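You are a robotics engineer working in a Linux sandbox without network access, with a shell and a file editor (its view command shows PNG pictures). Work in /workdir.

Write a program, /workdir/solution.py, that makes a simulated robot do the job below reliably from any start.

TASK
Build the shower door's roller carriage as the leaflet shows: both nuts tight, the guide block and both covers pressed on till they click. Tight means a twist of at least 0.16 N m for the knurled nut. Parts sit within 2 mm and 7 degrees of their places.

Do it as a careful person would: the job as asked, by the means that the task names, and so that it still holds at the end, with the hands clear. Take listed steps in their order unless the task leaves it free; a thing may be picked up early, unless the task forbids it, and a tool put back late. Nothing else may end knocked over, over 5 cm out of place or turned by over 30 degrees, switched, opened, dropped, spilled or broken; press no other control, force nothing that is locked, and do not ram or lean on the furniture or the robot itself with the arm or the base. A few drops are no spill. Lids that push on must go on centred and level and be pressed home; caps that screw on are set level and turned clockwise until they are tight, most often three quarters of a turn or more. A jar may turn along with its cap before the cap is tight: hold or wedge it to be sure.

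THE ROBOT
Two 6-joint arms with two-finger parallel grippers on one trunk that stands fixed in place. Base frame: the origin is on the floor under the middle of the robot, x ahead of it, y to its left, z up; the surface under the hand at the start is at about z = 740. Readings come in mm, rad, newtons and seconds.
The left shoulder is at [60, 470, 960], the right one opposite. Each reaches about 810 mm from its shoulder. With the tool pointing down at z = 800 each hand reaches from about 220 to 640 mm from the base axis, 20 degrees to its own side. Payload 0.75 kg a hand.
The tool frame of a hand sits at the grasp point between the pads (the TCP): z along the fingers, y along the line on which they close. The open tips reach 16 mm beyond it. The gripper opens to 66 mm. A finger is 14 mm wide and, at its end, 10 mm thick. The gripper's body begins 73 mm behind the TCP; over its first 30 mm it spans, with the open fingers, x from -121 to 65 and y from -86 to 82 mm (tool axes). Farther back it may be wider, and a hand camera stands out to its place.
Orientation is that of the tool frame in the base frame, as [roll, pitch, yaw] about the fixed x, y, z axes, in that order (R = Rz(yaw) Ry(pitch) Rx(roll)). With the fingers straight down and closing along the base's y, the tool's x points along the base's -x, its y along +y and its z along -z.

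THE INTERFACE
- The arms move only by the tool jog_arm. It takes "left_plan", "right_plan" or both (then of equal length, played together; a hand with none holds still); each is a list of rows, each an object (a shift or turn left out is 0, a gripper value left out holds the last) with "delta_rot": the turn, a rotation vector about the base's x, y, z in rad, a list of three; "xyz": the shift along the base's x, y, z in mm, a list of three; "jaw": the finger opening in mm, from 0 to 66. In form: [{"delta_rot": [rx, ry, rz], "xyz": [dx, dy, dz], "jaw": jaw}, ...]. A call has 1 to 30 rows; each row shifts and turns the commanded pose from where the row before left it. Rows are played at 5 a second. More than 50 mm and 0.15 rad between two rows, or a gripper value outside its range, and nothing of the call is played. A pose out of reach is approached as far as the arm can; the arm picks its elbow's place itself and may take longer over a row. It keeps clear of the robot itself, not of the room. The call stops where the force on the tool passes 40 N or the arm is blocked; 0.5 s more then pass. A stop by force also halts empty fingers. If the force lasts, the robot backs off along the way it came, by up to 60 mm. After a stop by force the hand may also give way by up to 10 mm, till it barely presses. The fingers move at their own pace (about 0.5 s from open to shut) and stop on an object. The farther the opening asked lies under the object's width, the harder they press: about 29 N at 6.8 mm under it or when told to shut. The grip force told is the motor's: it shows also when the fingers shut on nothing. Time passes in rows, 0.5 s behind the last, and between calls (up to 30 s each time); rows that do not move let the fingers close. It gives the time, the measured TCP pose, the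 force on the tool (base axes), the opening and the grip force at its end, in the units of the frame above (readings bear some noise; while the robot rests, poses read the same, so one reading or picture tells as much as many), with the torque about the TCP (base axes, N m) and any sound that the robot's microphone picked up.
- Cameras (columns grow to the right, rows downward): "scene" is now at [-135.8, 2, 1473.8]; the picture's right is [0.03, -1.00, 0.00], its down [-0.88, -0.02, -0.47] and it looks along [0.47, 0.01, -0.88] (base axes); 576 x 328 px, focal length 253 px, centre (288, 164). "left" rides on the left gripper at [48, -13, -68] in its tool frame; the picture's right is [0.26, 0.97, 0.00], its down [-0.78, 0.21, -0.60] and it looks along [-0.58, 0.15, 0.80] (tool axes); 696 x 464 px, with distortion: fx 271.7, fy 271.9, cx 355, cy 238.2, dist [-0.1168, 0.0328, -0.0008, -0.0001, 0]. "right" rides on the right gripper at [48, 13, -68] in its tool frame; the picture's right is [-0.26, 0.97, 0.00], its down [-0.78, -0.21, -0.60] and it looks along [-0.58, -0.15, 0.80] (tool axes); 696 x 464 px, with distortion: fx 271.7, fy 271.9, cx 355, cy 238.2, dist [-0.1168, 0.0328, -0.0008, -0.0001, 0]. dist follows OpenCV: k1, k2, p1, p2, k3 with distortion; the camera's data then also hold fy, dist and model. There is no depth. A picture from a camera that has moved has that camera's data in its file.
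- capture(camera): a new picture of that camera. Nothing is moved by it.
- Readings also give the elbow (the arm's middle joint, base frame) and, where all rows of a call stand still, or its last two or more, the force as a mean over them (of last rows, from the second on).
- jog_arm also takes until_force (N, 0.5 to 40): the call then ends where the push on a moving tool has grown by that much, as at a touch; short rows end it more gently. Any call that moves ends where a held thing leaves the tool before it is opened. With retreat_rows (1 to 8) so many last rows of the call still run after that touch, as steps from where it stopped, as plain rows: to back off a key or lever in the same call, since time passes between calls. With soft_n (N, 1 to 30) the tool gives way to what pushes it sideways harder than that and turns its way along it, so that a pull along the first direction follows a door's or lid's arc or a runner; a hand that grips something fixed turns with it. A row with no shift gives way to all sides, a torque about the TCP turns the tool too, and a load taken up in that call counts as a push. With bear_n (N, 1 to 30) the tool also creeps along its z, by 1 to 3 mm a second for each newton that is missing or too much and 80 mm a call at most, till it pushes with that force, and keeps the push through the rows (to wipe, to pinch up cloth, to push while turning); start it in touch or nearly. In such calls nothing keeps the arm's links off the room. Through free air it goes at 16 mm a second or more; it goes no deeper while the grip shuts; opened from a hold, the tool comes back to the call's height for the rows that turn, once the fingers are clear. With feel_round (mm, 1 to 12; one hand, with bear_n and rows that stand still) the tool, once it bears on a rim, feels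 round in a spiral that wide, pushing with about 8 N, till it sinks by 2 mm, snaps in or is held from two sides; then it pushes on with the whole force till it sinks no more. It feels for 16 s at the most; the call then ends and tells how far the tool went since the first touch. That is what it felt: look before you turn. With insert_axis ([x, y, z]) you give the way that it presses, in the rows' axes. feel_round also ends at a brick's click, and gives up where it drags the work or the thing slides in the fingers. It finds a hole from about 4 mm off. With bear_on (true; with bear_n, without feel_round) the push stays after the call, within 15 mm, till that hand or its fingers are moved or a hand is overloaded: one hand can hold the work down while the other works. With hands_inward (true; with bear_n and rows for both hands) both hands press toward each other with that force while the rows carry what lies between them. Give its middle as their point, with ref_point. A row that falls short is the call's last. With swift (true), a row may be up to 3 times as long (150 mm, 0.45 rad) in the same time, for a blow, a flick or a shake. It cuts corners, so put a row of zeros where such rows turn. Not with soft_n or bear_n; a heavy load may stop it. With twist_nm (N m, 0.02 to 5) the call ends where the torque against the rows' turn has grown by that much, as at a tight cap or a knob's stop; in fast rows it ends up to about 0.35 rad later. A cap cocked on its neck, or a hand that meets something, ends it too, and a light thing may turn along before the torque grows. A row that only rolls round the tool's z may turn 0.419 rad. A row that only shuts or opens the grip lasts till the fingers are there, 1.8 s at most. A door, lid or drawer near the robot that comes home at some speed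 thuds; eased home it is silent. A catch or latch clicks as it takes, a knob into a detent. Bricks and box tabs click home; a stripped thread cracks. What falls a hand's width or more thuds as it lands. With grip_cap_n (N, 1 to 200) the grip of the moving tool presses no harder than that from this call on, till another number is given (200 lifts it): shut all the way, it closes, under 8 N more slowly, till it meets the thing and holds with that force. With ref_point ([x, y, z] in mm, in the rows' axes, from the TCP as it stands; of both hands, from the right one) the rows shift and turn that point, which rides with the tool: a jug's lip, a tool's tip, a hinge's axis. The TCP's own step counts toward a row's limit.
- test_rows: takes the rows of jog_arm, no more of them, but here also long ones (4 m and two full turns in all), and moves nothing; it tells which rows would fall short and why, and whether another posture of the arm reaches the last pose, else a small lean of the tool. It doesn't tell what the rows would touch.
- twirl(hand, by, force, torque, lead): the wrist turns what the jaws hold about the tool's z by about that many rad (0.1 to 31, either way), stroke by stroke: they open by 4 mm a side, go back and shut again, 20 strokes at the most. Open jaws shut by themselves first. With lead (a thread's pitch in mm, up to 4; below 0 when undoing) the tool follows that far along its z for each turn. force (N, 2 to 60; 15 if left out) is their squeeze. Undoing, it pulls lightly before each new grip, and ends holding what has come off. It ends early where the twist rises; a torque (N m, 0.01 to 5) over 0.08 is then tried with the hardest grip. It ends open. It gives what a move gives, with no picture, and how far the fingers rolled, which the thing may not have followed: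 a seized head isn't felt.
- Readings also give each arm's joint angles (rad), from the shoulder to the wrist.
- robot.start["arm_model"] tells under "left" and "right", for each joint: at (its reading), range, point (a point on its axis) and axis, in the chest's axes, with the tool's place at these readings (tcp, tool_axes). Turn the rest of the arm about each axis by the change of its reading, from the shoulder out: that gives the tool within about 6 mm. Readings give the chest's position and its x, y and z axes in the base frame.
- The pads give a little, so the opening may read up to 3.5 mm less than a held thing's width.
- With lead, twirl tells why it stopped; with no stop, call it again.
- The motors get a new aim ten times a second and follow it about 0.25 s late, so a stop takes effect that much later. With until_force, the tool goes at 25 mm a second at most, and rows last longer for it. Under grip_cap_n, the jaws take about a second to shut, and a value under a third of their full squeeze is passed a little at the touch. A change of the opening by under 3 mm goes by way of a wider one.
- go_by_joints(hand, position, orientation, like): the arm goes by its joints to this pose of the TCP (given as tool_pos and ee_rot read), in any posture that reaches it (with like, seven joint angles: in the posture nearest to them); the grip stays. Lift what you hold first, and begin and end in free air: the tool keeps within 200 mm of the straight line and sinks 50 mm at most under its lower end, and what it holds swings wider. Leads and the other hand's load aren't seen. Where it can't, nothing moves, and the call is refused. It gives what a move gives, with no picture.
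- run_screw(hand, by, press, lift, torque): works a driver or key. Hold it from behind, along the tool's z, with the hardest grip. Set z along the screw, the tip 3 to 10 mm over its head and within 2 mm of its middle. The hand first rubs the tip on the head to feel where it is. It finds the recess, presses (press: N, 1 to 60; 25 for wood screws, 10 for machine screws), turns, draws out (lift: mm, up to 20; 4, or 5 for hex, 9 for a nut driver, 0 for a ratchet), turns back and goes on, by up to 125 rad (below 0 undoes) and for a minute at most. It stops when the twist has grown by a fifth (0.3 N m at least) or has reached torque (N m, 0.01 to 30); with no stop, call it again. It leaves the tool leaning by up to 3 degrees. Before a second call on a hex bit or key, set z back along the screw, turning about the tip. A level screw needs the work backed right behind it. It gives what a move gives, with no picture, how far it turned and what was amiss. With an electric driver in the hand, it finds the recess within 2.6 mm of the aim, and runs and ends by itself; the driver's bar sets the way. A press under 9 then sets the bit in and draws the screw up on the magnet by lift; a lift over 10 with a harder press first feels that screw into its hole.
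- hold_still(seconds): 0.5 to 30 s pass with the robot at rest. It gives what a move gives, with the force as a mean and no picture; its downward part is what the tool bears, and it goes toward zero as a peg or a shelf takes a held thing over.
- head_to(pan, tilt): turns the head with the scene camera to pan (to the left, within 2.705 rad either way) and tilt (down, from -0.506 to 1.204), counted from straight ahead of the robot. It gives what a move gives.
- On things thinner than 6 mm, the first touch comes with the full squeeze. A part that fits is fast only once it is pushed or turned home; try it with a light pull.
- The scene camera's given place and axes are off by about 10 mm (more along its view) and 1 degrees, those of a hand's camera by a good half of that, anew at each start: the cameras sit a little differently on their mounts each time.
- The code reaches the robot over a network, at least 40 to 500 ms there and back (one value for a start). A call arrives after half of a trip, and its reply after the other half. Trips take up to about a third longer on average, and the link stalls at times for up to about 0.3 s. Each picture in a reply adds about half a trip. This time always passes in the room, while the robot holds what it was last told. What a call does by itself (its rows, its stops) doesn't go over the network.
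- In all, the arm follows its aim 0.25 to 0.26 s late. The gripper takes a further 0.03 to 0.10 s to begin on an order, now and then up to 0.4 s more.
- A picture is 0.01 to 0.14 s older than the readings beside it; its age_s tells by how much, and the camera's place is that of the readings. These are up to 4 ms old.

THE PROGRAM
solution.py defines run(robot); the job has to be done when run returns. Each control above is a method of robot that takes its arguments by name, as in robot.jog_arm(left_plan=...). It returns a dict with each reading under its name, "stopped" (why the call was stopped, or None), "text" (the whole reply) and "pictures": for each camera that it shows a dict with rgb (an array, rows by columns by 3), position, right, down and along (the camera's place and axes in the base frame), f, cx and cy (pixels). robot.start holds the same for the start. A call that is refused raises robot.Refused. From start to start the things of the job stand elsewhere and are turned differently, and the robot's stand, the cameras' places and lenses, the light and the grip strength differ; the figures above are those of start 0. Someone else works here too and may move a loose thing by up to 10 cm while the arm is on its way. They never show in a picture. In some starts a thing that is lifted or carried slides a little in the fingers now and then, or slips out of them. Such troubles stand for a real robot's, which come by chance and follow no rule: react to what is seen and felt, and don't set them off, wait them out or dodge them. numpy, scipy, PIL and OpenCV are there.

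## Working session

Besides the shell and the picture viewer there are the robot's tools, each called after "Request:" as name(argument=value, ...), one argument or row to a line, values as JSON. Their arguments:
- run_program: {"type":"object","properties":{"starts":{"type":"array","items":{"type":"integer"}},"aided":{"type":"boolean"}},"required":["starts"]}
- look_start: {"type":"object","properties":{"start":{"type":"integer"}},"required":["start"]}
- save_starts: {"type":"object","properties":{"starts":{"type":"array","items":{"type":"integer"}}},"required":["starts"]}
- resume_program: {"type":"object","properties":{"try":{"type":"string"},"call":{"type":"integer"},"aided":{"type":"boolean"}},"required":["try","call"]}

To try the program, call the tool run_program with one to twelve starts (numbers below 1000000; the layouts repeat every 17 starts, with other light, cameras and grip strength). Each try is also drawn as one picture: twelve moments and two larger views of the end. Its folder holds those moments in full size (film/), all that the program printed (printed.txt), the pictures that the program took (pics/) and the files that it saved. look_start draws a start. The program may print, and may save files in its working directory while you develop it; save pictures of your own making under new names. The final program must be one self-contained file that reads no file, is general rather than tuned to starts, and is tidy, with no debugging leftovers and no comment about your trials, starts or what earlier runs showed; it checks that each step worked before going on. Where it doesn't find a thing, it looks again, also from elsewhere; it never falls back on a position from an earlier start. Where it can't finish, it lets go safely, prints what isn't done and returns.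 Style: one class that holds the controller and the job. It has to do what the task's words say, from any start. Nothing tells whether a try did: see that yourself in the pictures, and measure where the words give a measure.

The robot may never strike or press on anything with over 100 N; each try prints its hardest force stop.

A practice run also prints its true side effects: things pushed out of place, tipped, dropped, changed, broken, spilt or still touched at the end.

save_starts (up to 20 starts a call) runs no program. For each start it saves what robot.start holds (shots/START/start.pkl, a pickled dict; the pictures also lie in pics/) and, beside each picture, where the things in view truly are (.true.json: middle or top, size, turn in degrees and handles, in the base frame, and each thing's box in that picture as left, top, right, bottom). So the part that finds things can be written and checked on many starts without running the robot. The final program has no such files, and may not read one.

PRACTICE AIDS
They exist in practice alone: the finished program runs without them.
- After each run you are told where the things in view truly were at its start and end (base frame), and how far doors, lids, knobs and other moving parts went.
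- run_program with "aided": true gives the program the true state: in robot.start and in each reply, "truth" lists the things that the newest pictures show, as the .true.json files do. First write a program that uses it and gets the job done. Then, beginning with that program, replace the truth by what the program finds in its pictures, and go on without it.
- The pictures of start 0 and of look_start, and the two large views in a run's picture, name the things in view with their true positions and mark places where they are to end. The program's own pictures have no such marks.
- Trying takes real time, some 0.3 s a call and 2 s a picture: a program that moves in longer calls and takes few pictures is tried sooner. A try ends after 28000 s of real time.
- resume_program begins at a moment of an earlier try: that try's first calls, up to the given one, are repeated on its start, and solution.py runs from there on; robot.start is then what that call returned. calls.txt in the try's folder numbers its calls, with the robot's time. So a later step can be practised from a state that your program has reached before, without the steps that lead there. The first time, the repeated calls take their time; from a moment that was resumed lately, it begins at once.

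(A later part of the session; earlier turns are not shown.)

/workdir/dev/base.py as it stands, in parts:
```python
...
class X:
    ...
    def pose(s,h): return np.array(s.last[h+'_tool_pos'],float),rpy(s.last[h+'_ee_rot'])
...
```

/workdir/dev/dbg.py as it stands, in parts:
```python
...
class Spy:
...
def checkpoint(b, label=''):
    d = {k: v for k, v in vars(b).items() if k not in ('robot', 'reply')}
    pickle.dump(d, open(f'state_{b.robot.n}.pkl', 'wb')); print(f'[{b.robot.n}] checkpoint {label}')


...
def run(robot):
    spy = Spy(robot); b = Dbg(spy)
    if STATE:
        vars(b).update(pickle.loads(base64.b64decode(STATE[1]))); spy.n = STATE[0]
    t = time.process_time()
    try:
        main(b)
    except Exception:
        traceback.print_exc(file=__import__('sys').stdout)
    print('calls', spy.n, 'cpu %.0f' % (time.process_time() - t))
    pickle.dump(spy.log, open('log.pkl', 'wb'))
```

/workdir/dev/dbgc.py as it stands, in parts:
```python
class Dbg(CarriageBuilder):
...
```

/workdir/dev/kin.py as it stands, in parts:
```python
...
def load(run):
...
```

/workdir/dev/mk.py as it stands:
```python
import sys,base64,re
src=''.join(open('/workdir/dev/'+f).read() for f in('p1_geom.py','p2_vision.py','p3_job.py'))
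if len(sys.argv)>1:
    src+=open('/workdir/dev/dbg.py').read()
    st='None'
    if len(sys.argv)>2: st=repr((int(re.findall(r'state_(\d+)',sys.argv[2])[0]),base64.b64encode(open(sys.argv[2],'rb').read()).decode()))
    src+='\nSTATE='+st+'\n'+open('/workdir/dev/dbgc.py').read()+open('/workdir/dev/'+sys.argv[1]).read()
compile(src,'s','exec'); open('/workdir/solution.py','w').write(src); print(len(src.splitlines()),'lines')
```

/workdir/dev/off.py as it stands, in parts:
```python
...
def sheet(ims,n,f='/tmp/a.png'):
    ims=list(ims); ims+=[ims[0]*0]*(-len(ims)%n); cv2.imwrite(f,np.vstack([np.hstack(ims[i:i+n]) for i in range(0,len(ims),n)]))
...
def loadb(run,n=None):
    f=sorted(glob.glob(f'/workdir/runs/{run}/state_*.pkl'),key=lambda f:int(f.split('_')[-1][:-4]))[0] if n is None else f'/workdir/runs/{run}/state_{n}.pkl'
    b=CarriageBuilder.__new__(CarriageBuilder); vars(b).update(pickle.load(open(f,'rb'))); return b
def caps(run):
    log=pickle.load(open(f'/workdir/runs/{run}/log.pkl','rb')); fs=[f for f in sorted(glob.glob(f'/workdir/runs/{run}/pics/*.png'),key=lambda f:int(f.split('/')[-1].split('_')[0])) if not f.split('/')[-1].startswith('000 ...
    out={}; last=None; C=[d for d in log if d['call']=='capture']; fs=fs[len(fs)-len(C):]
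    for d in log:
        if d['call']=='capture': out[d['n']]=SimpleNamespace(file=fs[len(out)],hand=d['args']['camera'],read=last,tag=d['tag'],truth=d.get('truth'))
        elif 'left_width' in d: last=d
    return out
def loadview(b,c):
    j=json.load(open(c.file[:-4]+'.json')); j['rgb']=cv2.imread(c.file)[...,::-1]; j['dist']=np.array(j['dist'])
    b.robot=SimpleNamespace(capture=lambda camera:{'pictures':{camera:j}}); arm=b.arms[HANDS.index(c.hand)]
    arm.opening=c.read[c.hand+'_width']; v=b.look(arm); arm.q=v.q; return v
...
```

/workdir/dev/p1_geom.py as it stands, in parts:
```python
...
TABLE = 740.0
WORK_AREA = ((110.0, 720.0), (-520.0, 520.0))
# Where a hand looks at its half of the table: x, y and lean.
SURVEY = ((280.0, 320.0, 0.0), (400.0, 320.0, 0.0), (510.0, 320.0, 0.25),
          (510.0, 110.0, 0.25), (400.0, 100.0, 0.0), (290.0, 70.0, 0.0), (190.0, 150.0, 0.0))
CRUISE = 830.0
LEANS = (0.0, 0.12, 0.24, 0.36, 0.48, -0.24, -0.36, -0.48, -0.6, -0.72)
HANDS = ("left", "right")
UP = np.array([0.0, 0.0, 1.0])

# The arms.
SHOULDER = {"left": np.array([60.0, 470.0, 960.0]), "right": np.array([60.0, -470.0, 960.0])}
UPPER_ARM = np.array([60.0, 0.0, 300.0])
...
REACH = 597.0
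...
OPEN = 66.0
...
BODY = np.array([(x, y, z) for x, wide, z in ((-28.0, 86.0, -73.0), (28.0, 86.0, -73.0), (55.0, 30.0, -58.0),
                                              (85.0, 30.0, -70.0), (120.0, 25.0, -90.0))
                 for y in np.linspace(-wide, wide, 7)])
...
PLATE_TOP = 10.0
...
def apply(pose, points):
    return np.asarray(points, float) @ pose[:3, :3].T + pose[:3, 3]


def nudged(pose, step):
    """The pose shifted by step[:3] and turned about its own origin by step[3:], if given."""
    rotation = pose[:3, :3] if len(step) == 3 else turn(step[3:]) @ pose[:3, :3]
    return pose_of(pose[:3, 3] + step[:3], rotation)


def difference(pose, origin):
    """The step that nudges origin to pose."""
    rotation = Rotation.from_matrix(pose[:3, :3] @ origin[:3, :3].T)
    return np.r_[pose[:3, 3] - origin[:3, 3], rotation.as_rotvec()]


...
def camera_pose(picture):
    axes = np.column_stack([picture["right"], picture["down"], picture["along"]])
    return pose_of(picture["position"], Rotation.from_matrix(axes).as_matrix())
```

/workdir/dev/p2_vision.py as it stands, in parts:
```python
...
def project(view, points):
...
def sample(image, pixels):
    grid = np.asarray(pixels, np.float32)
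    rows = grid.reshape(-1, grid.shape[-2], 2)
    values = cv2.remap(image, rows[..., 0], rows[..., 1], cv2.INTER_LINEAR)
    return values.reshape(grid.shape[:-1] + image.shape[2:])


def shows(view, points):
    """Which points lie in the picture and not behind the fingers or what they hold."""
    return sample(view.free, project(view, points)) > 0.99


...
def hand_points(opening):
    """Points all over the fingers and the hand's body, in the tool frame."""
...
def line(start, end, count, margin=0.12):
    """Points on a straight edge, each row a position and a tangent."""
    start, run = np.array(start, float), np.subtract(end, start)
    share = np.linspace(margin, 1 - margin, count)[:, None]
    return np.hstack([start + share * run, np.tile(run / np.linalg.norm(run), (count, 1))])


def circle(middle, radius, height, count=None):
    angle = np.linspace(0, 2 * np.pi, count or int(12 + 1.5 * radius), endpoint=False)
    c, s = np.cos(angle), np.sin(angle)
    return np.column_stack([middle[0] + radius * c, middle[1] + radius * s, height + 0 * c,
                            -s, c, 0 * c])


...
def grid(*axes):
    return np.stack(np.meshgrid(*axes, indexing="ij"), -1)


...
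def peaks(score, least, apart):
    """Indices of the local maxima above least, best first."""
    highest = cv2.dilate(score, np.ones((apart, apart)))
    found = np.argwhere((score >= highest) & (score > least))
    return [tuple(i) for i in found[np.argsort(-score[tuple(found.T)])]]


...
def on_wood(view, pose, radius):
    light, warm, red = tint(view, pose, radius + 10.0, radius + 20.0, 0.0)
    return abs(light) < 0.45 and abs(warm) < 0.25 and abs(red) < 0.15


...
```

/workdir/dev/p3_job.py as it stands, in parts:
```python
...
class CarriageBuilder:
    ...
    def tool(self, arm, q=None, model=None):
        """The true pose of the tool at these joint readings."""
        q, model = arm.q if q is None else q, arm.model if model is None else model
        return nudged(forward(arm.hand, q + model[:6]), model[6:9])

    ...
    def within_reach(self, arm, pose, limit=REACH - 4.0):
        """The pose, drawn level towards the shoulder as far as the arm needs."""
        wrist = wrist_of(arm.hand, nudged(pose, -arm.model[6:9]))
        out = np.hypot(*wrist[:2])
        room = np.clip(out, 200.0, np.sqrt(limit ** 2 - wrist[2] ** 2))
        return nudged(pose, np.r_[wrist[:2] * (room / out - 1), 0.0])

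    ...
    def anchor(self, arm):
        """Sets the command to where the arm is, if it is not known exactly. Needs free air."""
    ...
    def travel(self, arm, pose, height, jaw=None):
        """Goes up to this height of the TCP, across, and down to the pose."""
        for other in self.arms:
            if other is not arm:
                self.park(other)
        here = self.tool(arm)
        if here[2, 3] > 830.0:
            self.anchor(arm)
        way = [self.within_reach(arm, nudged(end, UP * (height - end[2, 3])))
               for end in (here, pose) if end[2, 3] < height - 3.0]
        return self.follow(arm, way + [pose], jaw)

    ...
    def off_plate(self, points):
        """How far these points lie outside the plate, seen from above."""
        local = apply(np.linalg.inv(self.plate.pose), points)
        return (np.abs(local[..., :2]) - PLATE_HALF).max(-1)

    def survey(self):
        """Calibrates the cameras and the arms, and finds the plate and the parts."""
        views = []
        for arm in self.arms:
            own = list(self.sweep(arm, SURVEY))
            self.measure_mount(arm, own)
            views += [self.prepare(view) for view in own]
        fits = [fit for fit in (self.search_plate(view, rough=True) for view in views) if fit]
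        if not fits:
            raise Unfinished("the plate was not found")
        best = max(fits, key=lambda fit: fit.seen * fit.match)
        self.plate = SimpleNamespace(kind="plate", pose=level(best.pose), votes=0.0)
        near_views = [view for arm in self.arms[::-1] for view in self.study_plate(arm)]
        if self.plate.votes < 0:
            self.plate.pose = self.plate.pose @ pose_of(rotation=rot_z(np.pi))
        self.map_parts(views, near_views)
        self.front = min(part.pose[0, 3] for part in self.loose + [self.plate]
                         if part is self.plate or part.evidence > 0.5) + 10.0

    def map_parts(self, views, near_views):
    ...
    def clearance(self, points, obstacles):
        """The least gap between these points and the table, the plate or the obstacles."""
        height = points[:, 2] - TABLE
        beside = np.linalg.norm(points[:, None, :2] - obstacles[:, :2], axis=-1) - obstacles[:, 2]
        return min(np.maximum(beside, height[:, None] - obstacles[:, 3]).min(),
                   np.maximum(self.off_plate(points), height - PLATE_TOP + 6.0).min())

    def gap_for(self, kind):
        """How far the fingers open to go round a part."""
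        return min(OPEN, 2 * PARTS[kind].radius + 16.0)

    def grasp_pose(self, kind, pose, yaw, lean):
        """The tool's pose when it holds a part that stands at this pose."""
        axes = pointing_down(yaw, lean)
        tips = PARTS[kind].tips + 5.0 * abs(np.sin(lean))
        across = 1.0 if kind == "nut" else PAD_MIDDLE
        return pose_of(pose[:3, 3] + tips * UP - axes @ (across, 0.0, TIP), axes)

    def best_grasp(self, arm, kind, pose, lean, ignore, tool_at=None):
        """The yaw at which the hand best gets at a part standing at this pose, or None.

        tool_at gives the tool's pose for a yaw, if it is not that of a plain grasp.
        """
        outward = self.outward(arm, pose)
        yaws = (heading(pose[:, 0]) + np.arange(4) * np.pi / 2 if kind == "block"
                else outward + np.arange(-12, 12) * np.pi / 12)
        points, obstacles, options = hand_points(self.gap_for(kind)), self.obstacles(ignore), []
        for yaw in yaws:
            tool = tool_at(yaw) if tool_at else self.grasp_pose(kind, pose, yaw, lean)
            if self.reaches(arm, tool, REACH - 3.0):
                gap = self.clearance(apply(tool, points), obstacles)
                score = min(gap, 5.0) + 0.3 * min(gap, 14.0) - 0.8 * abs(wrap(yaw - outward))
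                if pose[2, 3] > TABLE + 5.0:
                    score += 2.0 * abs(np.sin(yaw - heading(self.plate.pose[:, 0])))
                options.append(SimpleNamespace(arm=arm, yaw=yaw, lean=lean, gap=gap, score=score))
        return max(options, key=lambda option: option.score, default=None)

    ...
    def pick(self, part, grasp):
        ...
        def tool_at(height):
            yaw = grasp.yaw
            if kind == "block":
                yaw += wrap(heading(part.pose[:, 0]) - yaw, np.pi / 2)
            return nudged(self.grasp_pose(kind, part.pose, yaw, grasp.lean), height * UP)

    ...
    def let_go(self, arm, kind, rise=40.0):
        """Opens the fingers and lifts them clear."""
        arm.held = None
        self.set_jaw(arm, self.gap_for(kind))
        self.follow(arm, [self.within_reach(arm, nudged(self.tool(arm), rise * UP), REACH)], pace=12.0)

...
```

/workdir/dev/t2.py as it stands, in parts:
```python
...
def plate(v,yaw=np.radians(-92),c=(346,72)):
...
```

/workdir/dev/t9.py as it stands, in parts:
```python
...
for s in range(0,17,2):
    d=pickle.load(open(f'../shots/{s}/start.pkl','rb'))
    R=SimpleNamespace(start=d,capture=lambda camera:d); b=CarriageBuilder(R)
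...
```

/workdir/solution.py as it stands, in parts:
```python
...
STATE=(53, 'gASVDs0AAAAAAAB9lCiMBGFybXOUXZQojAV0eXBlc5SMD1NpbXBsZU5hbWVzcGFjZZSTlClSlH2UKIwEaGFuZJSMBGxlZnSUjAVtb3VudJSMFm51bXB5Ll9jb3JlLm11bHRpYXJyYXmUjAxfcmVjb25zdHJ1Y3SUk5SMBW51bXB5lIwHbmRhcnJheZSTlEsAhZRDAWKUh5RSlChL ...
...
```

View /tmp/a.png

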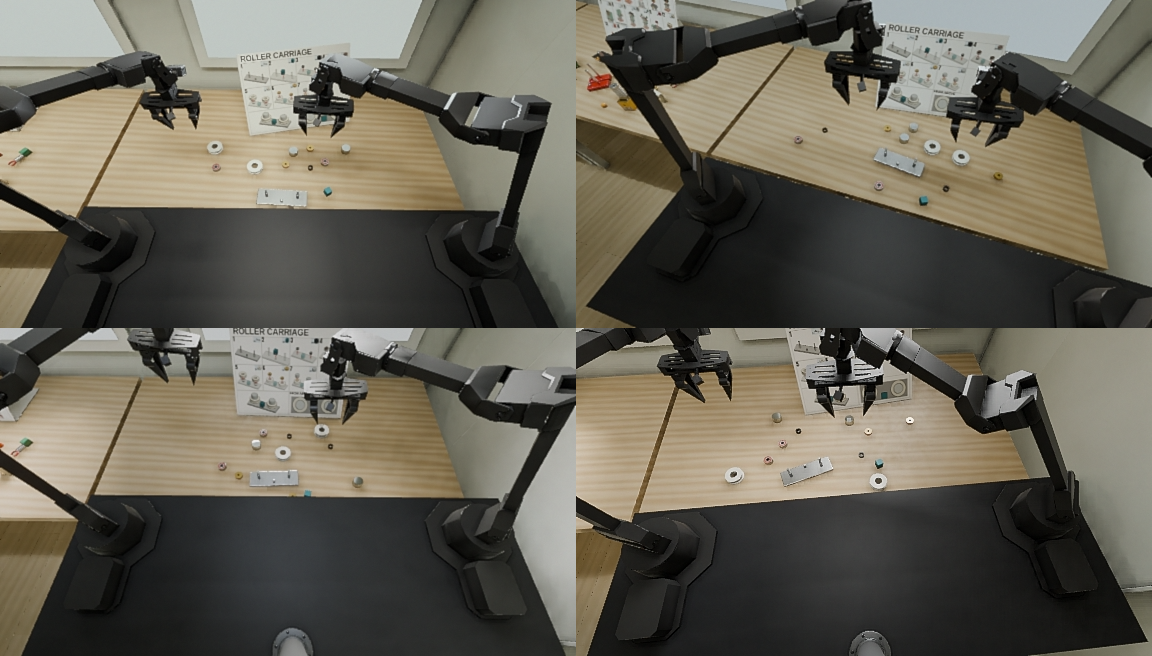

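```bash
cd /workdir/dev; export OMP_NUM_THREADS=1 OPENBLAS_NUM_THREADS=1
python3 - <<'E'
s=open('dbg.py').read()
s=s.replace('''    spy = Spy(robot); b = Dbg(spy)
    if STATE:
        vars(b).update(pickle.loads(base64.b64decode(STATE[1]))); spy.n = STATE[0]
''','''    spy = Spy(robot)
    if STATE:
        b = Dbg.__new__(Dbg); vars(b).update(pickle.loads(base64.b64decode(STATE[1]))); spy.n = STATE[0]; b.robot = spy
    else: b = Dbg(spy)
''').replace("if k not in ('robot', 'reply')}","if k != 'robot'}; d['reply'] = {k: v for k, v in b.reply.items() if k != 'pictures'}")
open('dbg.py','w').write(s)
from off import *
b=loadb('009_start10'); C=list(caps('009_start10').values()); ims=[]
for k in (5,12,17,18,23,26):
    v=loadview(b,C[k]); im=np.clip(v.image[...,::-1]**.7*255**.3,0,255).astype(np.uint8).copy(); print(k,v.pose[:3,3])
    for x,z,col in((140,833,(0,0,255)),(140,740,(0,255,0)),(0,833,(255,0,0))):
        P=np.array([[x,y,z] for y in range(-400,401,10)],float); P=P[apply(np.linalg.inv(v.pose),P)[:,2]>30]
        for u in project(v,P): cv2.circle(im,tuple(np.round(u).astype(int)),1,col,-1)
    ims.append(cv2.resize(im,None,fx=.72,fy=.72,interpolation=cv2.INTER_AREA))
sheet(ims,3)
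for s in range(17):
    d=pickle.load(open(f'../shots/{s}/start.pkl','rb')); p=d['pictures']['scene']; im=p['rgb'].astype(float).mean(-1); c=camera_pose(p); X=[]
    for col in (200,290,380):
        dark=cv2.blur(im,(5,3))[:,col]<.5*np.median(im[150:190,200:380])+20; r=327
        r=min(r for r in range(120,300) if dark[r:r+25].all()); ray=c[:3,:3]@[(col-p['cx'])/p['f'],(r-p['cy'])/p['f'],1]; X.append([(c[:3,3]+ray*(z-c[2,3])/ray[2])[0] for z in(740,833)])
    print(s,np.round(np.array(X).T).tolist(),end='; ')
E
```

```text
5 [ 226.63   84.56 1002.86]
12 [210.88  66.97 949.93]
17 [316.5   -7.07 949.49]
18 [309.06  59.34 944.85]
23 [217.76 -18.23 953.43]
26 [230.41   7.84 903.77]
0 [[50.0, 49.0, 195.0], [27.0, 25.0, 153.0]]; 1 [[87.0, -75.0, 138.0], [59.0, -84.0, 102.0]]; 2 [[213.0, 36.0, 211.0], [168.0, 14.0, 167.0]]; 3 [[212.0, 219.0, 235.0], [169.0, 174.0, 189.0]]; Traceback (most recent call last):
  File "<stdin>", line 24, in <module>
ValueError: min() iterable argument is empty
```

View /tmp/a.png

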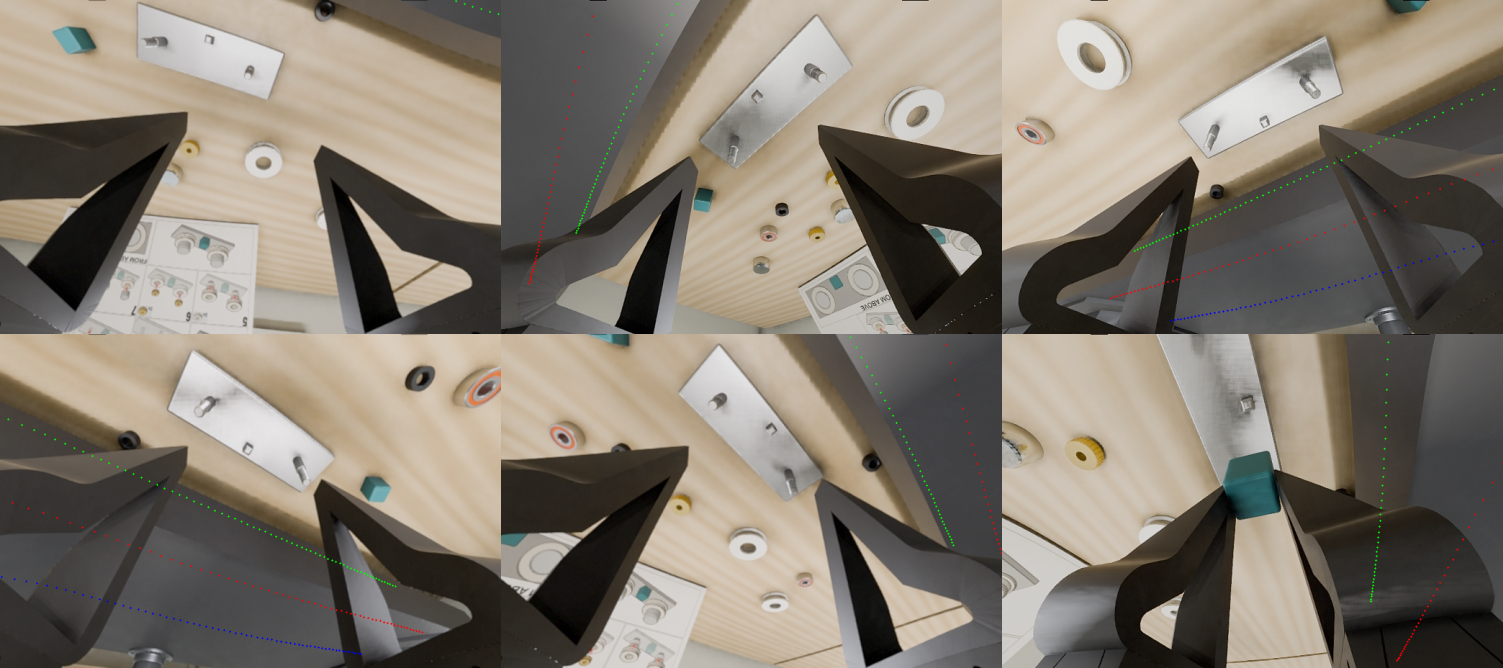

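```bash
cd /workdir/dev; export OMP_NUM_THREADS=1 OPENBLAS_NUM_THREADS=1
python3 - <<'E'
from off import *
for run,n in(('009_start10',None),('007_start12',99),('007_start1',99),('009_start0',None)):
    b=loadb(run,n); V=[loadview(b,c) for c in list(caps(run).values())[:24]]
    xs=np.arange(120,260,1.); zs=np.arange(700,860,1.); S=np.zeros((len(xs),len(zs)))
    for v in V:
        g=np.log(cv2.GaussianBlur(v.image.mean(-1),(0,0),1)+8); G=np.minimum(np.hypot(cv2.Sobel(g,-1,1,0),cv2.Sobel(g,-1,0,1)),.6)*cv2.erode(v.free,np.ones((9,9)))
        P=grid(xs,zs,np.arange(-120,121,12.))[...,[0,2,1]]; S+=(sample(G,project(v,P.reshape(-1,21,3))).reshape(len(xs),len(zs),21)*(apply(np.linalg.inv(v.pose),P)[...,2]>40)).sum(-1)
    print(run,[(xs[i],zs[j],round(S[i,j])) for i,j in peaks(S,0,13)[:5]])
    if run[-2:]=='10': print([(p.kind,p.pose[:2,3].round(),round(p.evidence,1)) for p in b.loose if p.kind in('ring','block')],b.plate.pose[:2,3])
E
python3 - <<'E'
import json,glob
for s in range(17):
    th={}
    for c in('scene','left','right'):
        for t in json.load(open(f'/workdir/shots/{s}/pics/000_{c}.true.json'))['things']: th[tuple(t['centre'])]=t
    T=[t for t in th.values() if 'leaf' not in t['name']]; print(s,len(T),[(t['name'].split()[-1],t['centre'][:2]) for t in T if t['centre'][0]<275],end=' | ')
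E
```

```text
009_start10 [(np.float64(187.0), np.float64(742.0), 104), (np.float64(230.0), np.float64(741.0), 68), (np.float64(192.0), np.float64(788.0), 59), (np.float64(175.0), np.float64(721.0), 54), (np.float64(259.0), np.float64(753.0), 49)]
[('block', array([594.,  61.]), np.float64(0.3)), ('ring', array([382., -75.]), np.float64(1.8)), ('block', array([ 279., -129.]), np.float64(1.3)), ('ring', array([185., 140.]), np.float64(0.4)), ('block', array([ 623., -143.]), np.float64(0.1))] [259.67  26.32]
007_start12 [(np.float64(191.0), np.float64(740.0), 81), (np.float64(182.0), np.float64(772.0), 60), (np.float64(257.0), np.float64(751.0), 43), (np.float64(259.0), np.float64(850.0), 39), (np.float64(254.0), np.float64(727.0), 39)]
007_start1 [(np.float64(191.0), np.float64(741.0), 41), (np.float64(181.0), np.float64(771.0), 26), (np.float64(255.0), np.float64(832.0), 22), (np.float64(228.0), np.float64(810.0), 21), (np.float64(259.0), np.float64(813.0), 20)]
009_start0 [(np.float64(233.0), np.float64(740.0), 61), (np.float64(229.0), np.float64(814.0), 30), (np.float64(253.0), np.float64(833.0), 30), (np.float64(209.0), np.float64(708.0), 29), (np.float64(172.0), np.float64(769.0), 26)]
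0 12 [] | 1 12 [('cover', [267.0, 123.0])] | 2 12 [('ring', [237.0, 5.0]), ('block', [245.0, -209.0])] | 3 12 [('ring', [246.0, -219.0])] | 4 11 [('cover', [274.0, -225.0]), ('block', [223.0, -50.0])] | 5 12 [] | 6 12 [('wheel', [255.0, -78.0])] | 7 12 [('wheel', [261.0, -251.0]), ('cover', [271.0, 41.0])] | 8 12 [] | 9 12 [] | 10 11 [('plate', [256.0, 27.0])] | 11 12 [] | 12 12 [] | 13 12 [] | 14 12 [('ring', [238.0, 170.0]), ('ring', [270.0, 22.0])] | 15 11 [] | 16 12 [('ring', [238.0, 181.0]), ('cover', [245.0, 77.0])] | 
```

```bash
cd /workdir/dev; export OMP_NUM_THREADS=1 OPENBLAS_NUM_THREADS=1
python3 - <<'E'
from off import *
im=np.full((560,1000,3),255,np.uint8)
for o,(run,n) in enumerate((('009_start10',None),('007_start12',99))):
    b=loadb(run,n); V=[loadview(b,c) for c in list(caps(run).values())]
    for v in V:
        xs=np.arange(40,222,.5); P=grid(xs,np.arange(-150,151,6.),[740.])[:,:,0]; ok=shows(v,P)&(apply(np.linalg.inv(v.pose),P)[...,2]>40); n=ok.sum(1)
        g=sample(np.log(v.image.mean(-1)+8),project(v,P)); d=np.where(ok[4:]&ok[:-4],g[4:]-g[:-4],np.nan); cnt=np.isfinite(d).sum(1)
        if (cnt>5).sum()<60: continue
        d=np.where(cnt>5,np.nan_to_num(np.nanmedian(np.where(cnt[:,None]>5,d,0),1)),0); pk=[i for i in range(6,len(d)-6) if abs(d[i])==abs(d[i-6:i+7]).max() and abs(d[i])>.06]
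        c=v.pose[:3,3]; print(run[-2:],c.round(),[(xs[i+2],round(float(d[i]),2)) for i in pk].__str__().replace('np.float64',''))
        for i in pk:
            f=lambda x,z:(int(500*o+(x-100)*3),int((880-z)*3)); cv2.line(im,f(c[0],c[2]),f(c[0]+(xs[i+2]-c[0])*1.15,c[2]+(740-c[2])*1.15),(0,0,255) if d[i]>0 else (255,0,0),1,cv2.LINE_AA)
    for z in range(720,880,20): cv2.putText(im,str(z),(500*o,(880-z)*3),0,.4,(0,0,0))
    for x in range(120,260,20): cv2.putText(im,str(x),(500*o+(x-100)*3-10,550),0,.4,(0,0,0))
cv2.imwrite('/tmp/a.png',im)
E
```

```text
10 [ 227.   85. 1003.] [((185.0), 0.65)]
10 [ 224.  -82. 1002.] [((173.5), -0.16), ((186.5), 0.38)]
10 [211.  67. 950.] [((153.0), -0.2), ((178.0), 0.07), ((187.0), 0.37)]
10 [209.  32. 923.] [((186.5), 0.4)]
10 [235.  10. 939.] [((129.5), -0.6), ((172.5), 0.07), ((177.0), 0.07), ((186.5), 0.37)]
10 [237. -72. 915.] [((110.5), -0.09), ((172.0), 0.11), ((177.5), 0.08), ((187.0), 0.36)]
10 [274. -29. 920.] [((73.5), -0.3), ((159.5), 0.24), ((173.0), 0.08), ((186.5), 0.33)]
10 [317.  -7. 949.] [((65.5), -0.1), ((156.0), 0.29), ((172.5), 0.08), ((186.5), 0.26)]
10 [309.  59. 945.] [((155.5), 0.19), ((172.0), 0.07), ((178.5), 0.09), ((186.0), 0.23)]
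10 [274.  79. 920.] [((71.5), -0.18), ((159.5), 0.19), ((171.5), 0.08), ((186.0), 0.32)]
10 [242.  29. 937.] [((121.5), -0.71), ((168.0), 0.12), ((174.5), 0.08), ((186.5), 0.37)]
10 [183.  91. 916.] [((175.5), 0.91), ((187.0), 0.24)]
10 [206.  28. 921.] [((186.0), 0.43)]
10 [218. -18. 953.] [((149.0), -0.22), ((176.0), 0.07), ((186.5), 0.32)]
10 [230.   8. 904.] [((109.5), -0.36), ((168.0), 0.19), ((175.5), 0.09), ((187.0), 0.31)]
12 [ 214.   84. 1001.] [((191.5), 1.2)]
12 [225. -80. 994.] [((176.0), -0.58), ((190.0), 1.7)]
12 [242. -57. 965.] [((138.5), -0.07), ((172.5), 0.44), ((190.5), 0.65)]
12 [232.   9. 921.] [((190.5), 1.05)]
12 [272.  -2. 927.] [((163.0), 1.0), ((190.0), 0.72)]
12 [ 270. -103.  914.] [((72.0), -0.17), ((161.5), 0.83), ((190.0), 0.69)]
12 [304. -53. 923.] [((46.5), -0.29), ((155.5), 0.49), ((190.5), 0.58)]
12 [334. -36. 927.] [((151.0), 0.64), ((190.5), 0.5)]
12 [235.  51. 955.] [((139.5), -0.12), ((190.5), 1.13)]
12 [303.  41. 919.] [((155.5), 0.39), ((190.0), 1.03)]
12 [266.  13. 929.] [((96.5), -0.65), ((165.5), -0.5), ((190.5), 2.03)]
12 [200.  50. 908.] [((159.0), 0.41), ((178.0), -0.27), ((190.5), 0.93)]
12 [244. -52. 932.] [((122.0), -0.17), ((170.5), 0.68), ((191.5), 0.64)]
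```

View /tmp/a.png

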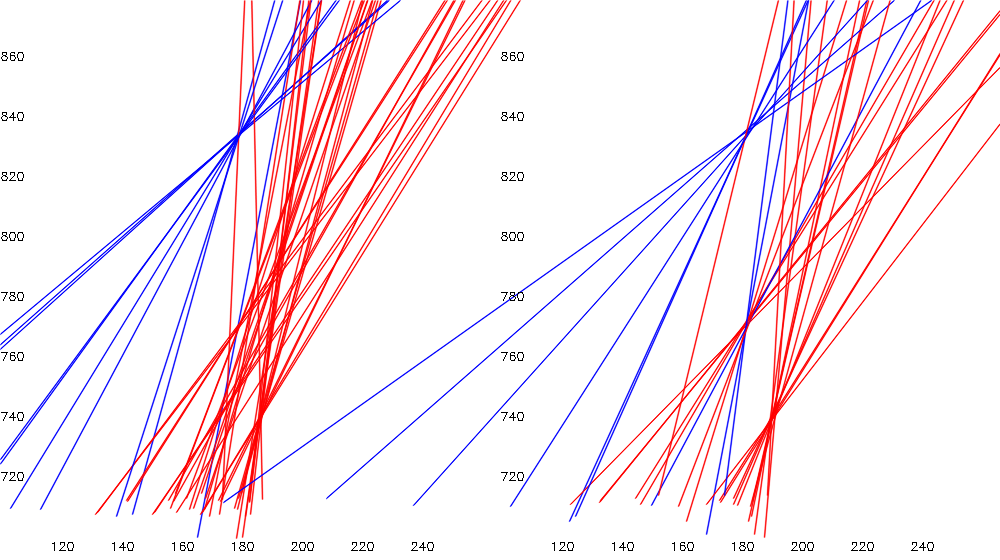

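```bash
cd /workdir/dev; export OMP_NUM_THREADS=1 OPENBLAS_NUM_THREADS=1
python3 - <<'E'
s=open('p1_geom.py').read()
a=s.index('SURVEY = '); b=s.index('CRUISE')
s=s[:a]+'''SURVEY = ((290.0, 320.0, -0.2), (385.0, 320.0, 0.0), (505.0, 320.0, 0.22),
          (505.0, 110.0, 0.22), (385.0, 100.0, 0.0), (290.0, 100.0, -0.2))
'''+s[b:]
s=s.replace("WORK_AREA = ((110.0,","WORK_AREA = ((140.0,")
s=s.replace('''# The arms.
''','''# The arms, and the front, underside and top of the slab they stand on.
SLAB_FRONT, SLAB_LOW, SLAB_TOP = 180.0, 770.0, 834.0
''')
open('p1_geom.py','w').write(s)
s=open('p2_vision.py').read()
s=s.replace("return abs(light) < 0.45 and","return -1.0 < light < 0.45 and")
open('p2_vision.py','w').write(s)
s=open('p3_job.py').read()
s=s.replace('''        """The least gap between these points and the table, the plate or the obstacles."""''','''        """The least gap between these points and the obstacles, the plate or the slab."""''')
s=s.replace('''        return min(np.maximum(beside, height[:, None] - obstacles[:, 3]).min(),
                   np.maximum(self.off_plate(points), height - PLATE_TOP + 6.0).min())''','''        slab = np.max([points[:, 0] - SLAB_FRONT, SLAB_LOW - points[:, 2], points[:, 2] - SLAB_TOP], axis=0)
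        return min(np.maximum(beside, height[:, None] - obstacles[:, 3]).min(), slab.min(),
                   np.maximum(self.off_plate(points), height - PLATE_TOP + 6.0).min())''')
s=s.replace('''                gap = self.clearance(apply(tool, points), obstacles)
''','''                gap = min(self.clearance(apply(tool, points), obstacles),
                          self.clearance(apply(drawn_back(tool, 30.0), wide), obstacles),
                          apply(tool, BODY)[:, 2].min() - TABLE - 5.0)
''')
s=s.replace('''        points, obstacles, options = hand_points(self.gap_for(kind)), self.obstacles(ignore), []
''','''        points, wide = hand_points(self.gap_for(kind)), hand_points(OPEN)
        obstacles, options = self.obstacles(ignore), []
''')
s=s.replace("return nudged(self.grasp_pose(kind, part.pose, yaw, grasp.lean), height * UP)","return drawn_back(self.grasp_pose(kind, part.pose, yaw, grasp.lean), height)")
s=s.replace("self.within_reach(arm, nudged(self.tool(arm), rise * UP), REACH)","self.within_reach(arm, drawn_back(self.tool(arm), rise), REACH)")
s=s.replace('''        if here[2, 3] > 830.0:
            self.anchor(arm)
        way''','''        if min(here[0, 3], pose[0, 3]) < SLAB_FRONT + 65.0:
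            height = max(height, SLAB_TOP + 36.0)
        if here[2, 3] > 830.0:
            self.anchor(arm)
        way''')
s=s.replace("if part is self.plate or part.evidence > 0.5) + 10.0","if part is self.plate or part.evidence > 0.5) + 10.0\n        self.front = max(self.front, SLAB_FRONT + 90.0)")
open('p3_job.py','w').write(s)
s=open('p1_geom.py').read()
s=s.replace('''def difference(''','''def drawn_back(tool, height):
    """The tool's pose drawn back along its fingers until it is this much higher."""
    return nudged(tool, tool[:3, 2] * height / tool[2, 2])


def difference(''')
s=s.replace("LEANS = (0.0, 0.12, 0.24, 0.36, 0.48, -0.24,","LEANS = (0.0, 0.12, 0.24, 0.36, 0.48, 0.6, -0.24,")
open('p1_geom.py','w').write(s)
E
python3 mk.py e3.py ../runs/009_start10/state_53.pkl
```

```text
1256 lines
```

Request:
resume_program(
  try="009_start10",
  call=53,
  aided=true,
)

```text
start 10: the program ran to its end; ended at 322 s after 121 calls; force stops 0; side effects: dc wheel0 is still touched; picture: runs/011_start10/film.png
truly, at the start (base frame, mm): carriage plate middle [256.0, 27.0, 768.0], turned -93.0 degrees; ball bearing middle [375.0, 271.0, 747.0], turned 97.0 degrees; grooved wheel middle [467.0, 292.0, 749.0], turned 96.0 degrees; spacer ring middle [380.0, -74.0, 745.0], turned 86.0 degrees; ball bearing middle [404.0, -128.0, 747.0], turned -154.0 degrees; grooved wheel middle [379.0, 130.0, 749.0], turned 27.0 degrees; knurled nut middle [467.0, -76.0, 747.0], turned 38.0 degrees; axle cover middle [449.0, -11.0, 750.0], turned 7.0 degrees; knurled nut middle [390.0, 17.0, 747.0], turned -147.0 degrees; axle cover middle [463.0, -212.0, 750.0], turned 82.0 degrees; guide block middle [277.0, -128.0, 753.0], turned -62.0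 degrees; leaflet middle [669.0, -22.0, 873.0], turned -79.0 degrees
truly, at the end (base frame, mm): carriage plate middle [256.0, 28.0, 768.0], turned -93.0 degrees; spacer ring middle [181.0, 140.0, 745.0], turned -16.0 degrees; ball bearing middle [259.0, 80.0, 757.0], turned 156.0 degrees; grooved wheel middle [386.0, 196.0, 822.0], turned 121.0 degrees; spacer ring middle [244.0, 169.0, 745.0], turned 86.0 degrees; ball bearing middle [404.0, -128.0, 747.0], turned -154.0 degrees; grooved wheel middle [379.0, 130.0, 749.0], turned 27.0 degrees; axle cover middle [449.0, -11.0, 750.0], turned 7.0 degrees; knurled nut middle [426.0, 110.0, 747.0], turned -148.0 degrees; guide block middle [200.0, 64.0, 751.0], turned -30.0 degrees; leaflet middle [669.0, -22.0, 873.0], turned -79.0 degrees
 28.7 true [0.81 2.32] foot 48 tilt 2 yaw 156.0 plate [256.0, 27.0, 768.0] -93.0
[148] to 29 foot 33.0 [-0.16 -0.35] F [0.1, 0.3, 14.7] w 28.7 true [0.86 1.33] foot 31 tilt 1 yaw 156.0 plate [256.0, 27.0, 768.0] -93.0
[149] to 25 foot 23.5 [-0.51  0.54] F [-0.7, 5.4, 3.3] w 28.7 true [-0.14  1.27] foot 22 tilt 2 yaw 156.0 plate [256.0, 27.0, 768.0] -93.0
[150] to 16 foot 15.4 [-0.15  0.12] F [0.0, -0.5, 4.8] w 28.7 true [-0.14  1.27] foot 14 tilt 2 yaw 156.0 plate [256.0, 27.0, 768.0] -93.0
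[151] push 5 foot 12.8 [-0.91  1.33] F [2.8, -5.4, 3.9] w 28.7 true [-1.14  1.22] foot 11 tilt 2 yaw 156.0 plate [256.0, 27.0, 768.0] -93.0
[153] relaxed foot 12.6 [-1.36  1.77] F [-2.6, 4.8, -2.5] w 28.7 true [-0.09  0.27] foot 11 tilt 2 yaw 156.0 plate [256.0, 28.0, 768.0] -93.0
[156] plate None
[156] true [-0.09  0.27] foot 10 tilt 0 yaw 156.0 plate [256.0, 28.0, 768.0] -93.0
[156] checkpoint after bearing
[156] PICK wheel left gap 71.0
[157] right hand out of reach, approached as far as the arm can: row 5 (row 5: the arm would meet the other arm; short by 22.0 mm and 0.052 rad)
[159] spot wheel True m0.86 s1.00 [-0.02  0.71  0.51] z 0.5 in tool [ 1.63  1.97 57.85]
[162] settle True 2 [-0.98 -0.65 -3.13] -> [ 0.9   1.13 -0.65  0.13  0.11  0.23]
[164] spot wheel True m0.75 s0.90 [ 0.03  0.13 -0.38] z 0.1 in tool [ 2.33 -0.66 17.09]
[169] settle True 5 [ 0.02  0.51 -0.9 ] -> [ 0.05 -0.27  0.24 -0.04 -0.12  0.06]
[171] picked True 55.1 30.4
[171] gap 14.0
[172] right hand out of reach, approached as far as the arm can: row 6 (row 6: the arm is stretched; short by 19.0 mm and 0.035 rad)
[173] left hand out of reach, approached as far as the arm can: row 9 (row 9: the arm would meet the other arm; short by 12.0 mm and 0.035 rad)
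[174] held wheel True [ 3.46  0.47 17.11] [ 0.12  0.4  -1.33  0.07  1.05 -0.03] w 55.1
[174] plate None
Traceback (most recent call last):
  File "solution.py", line 1200, in run
    main(b)
    ~~~~^^^
  File "solution.py", line 1249, in main
    b.follow(arm,[at(AXLE_TOP+10),at(top+4)],pace=12); b.settle(arm,at(top+4),.5,1.5); checkpoint(b,kind)
                  ~~^^^^^^^^^^^^^
  File "solution.py", line 1247, in <lambda>
    at=lambda z:b.carrying(arm,nudged(target,z*UP),put.yaw)
                               ~~~~~~^^^^^^^^^^^^^
  File "solution.py", line 144, in nudged
    rotation = pose[:3, :3] if len(step) == 3 else turn(step[3:]) @ pose[:3, :3]
               ~~~~^^^^^^^^
TypeError: 'NoneType' object is not subscriptable
calls 174 cpu 4
```

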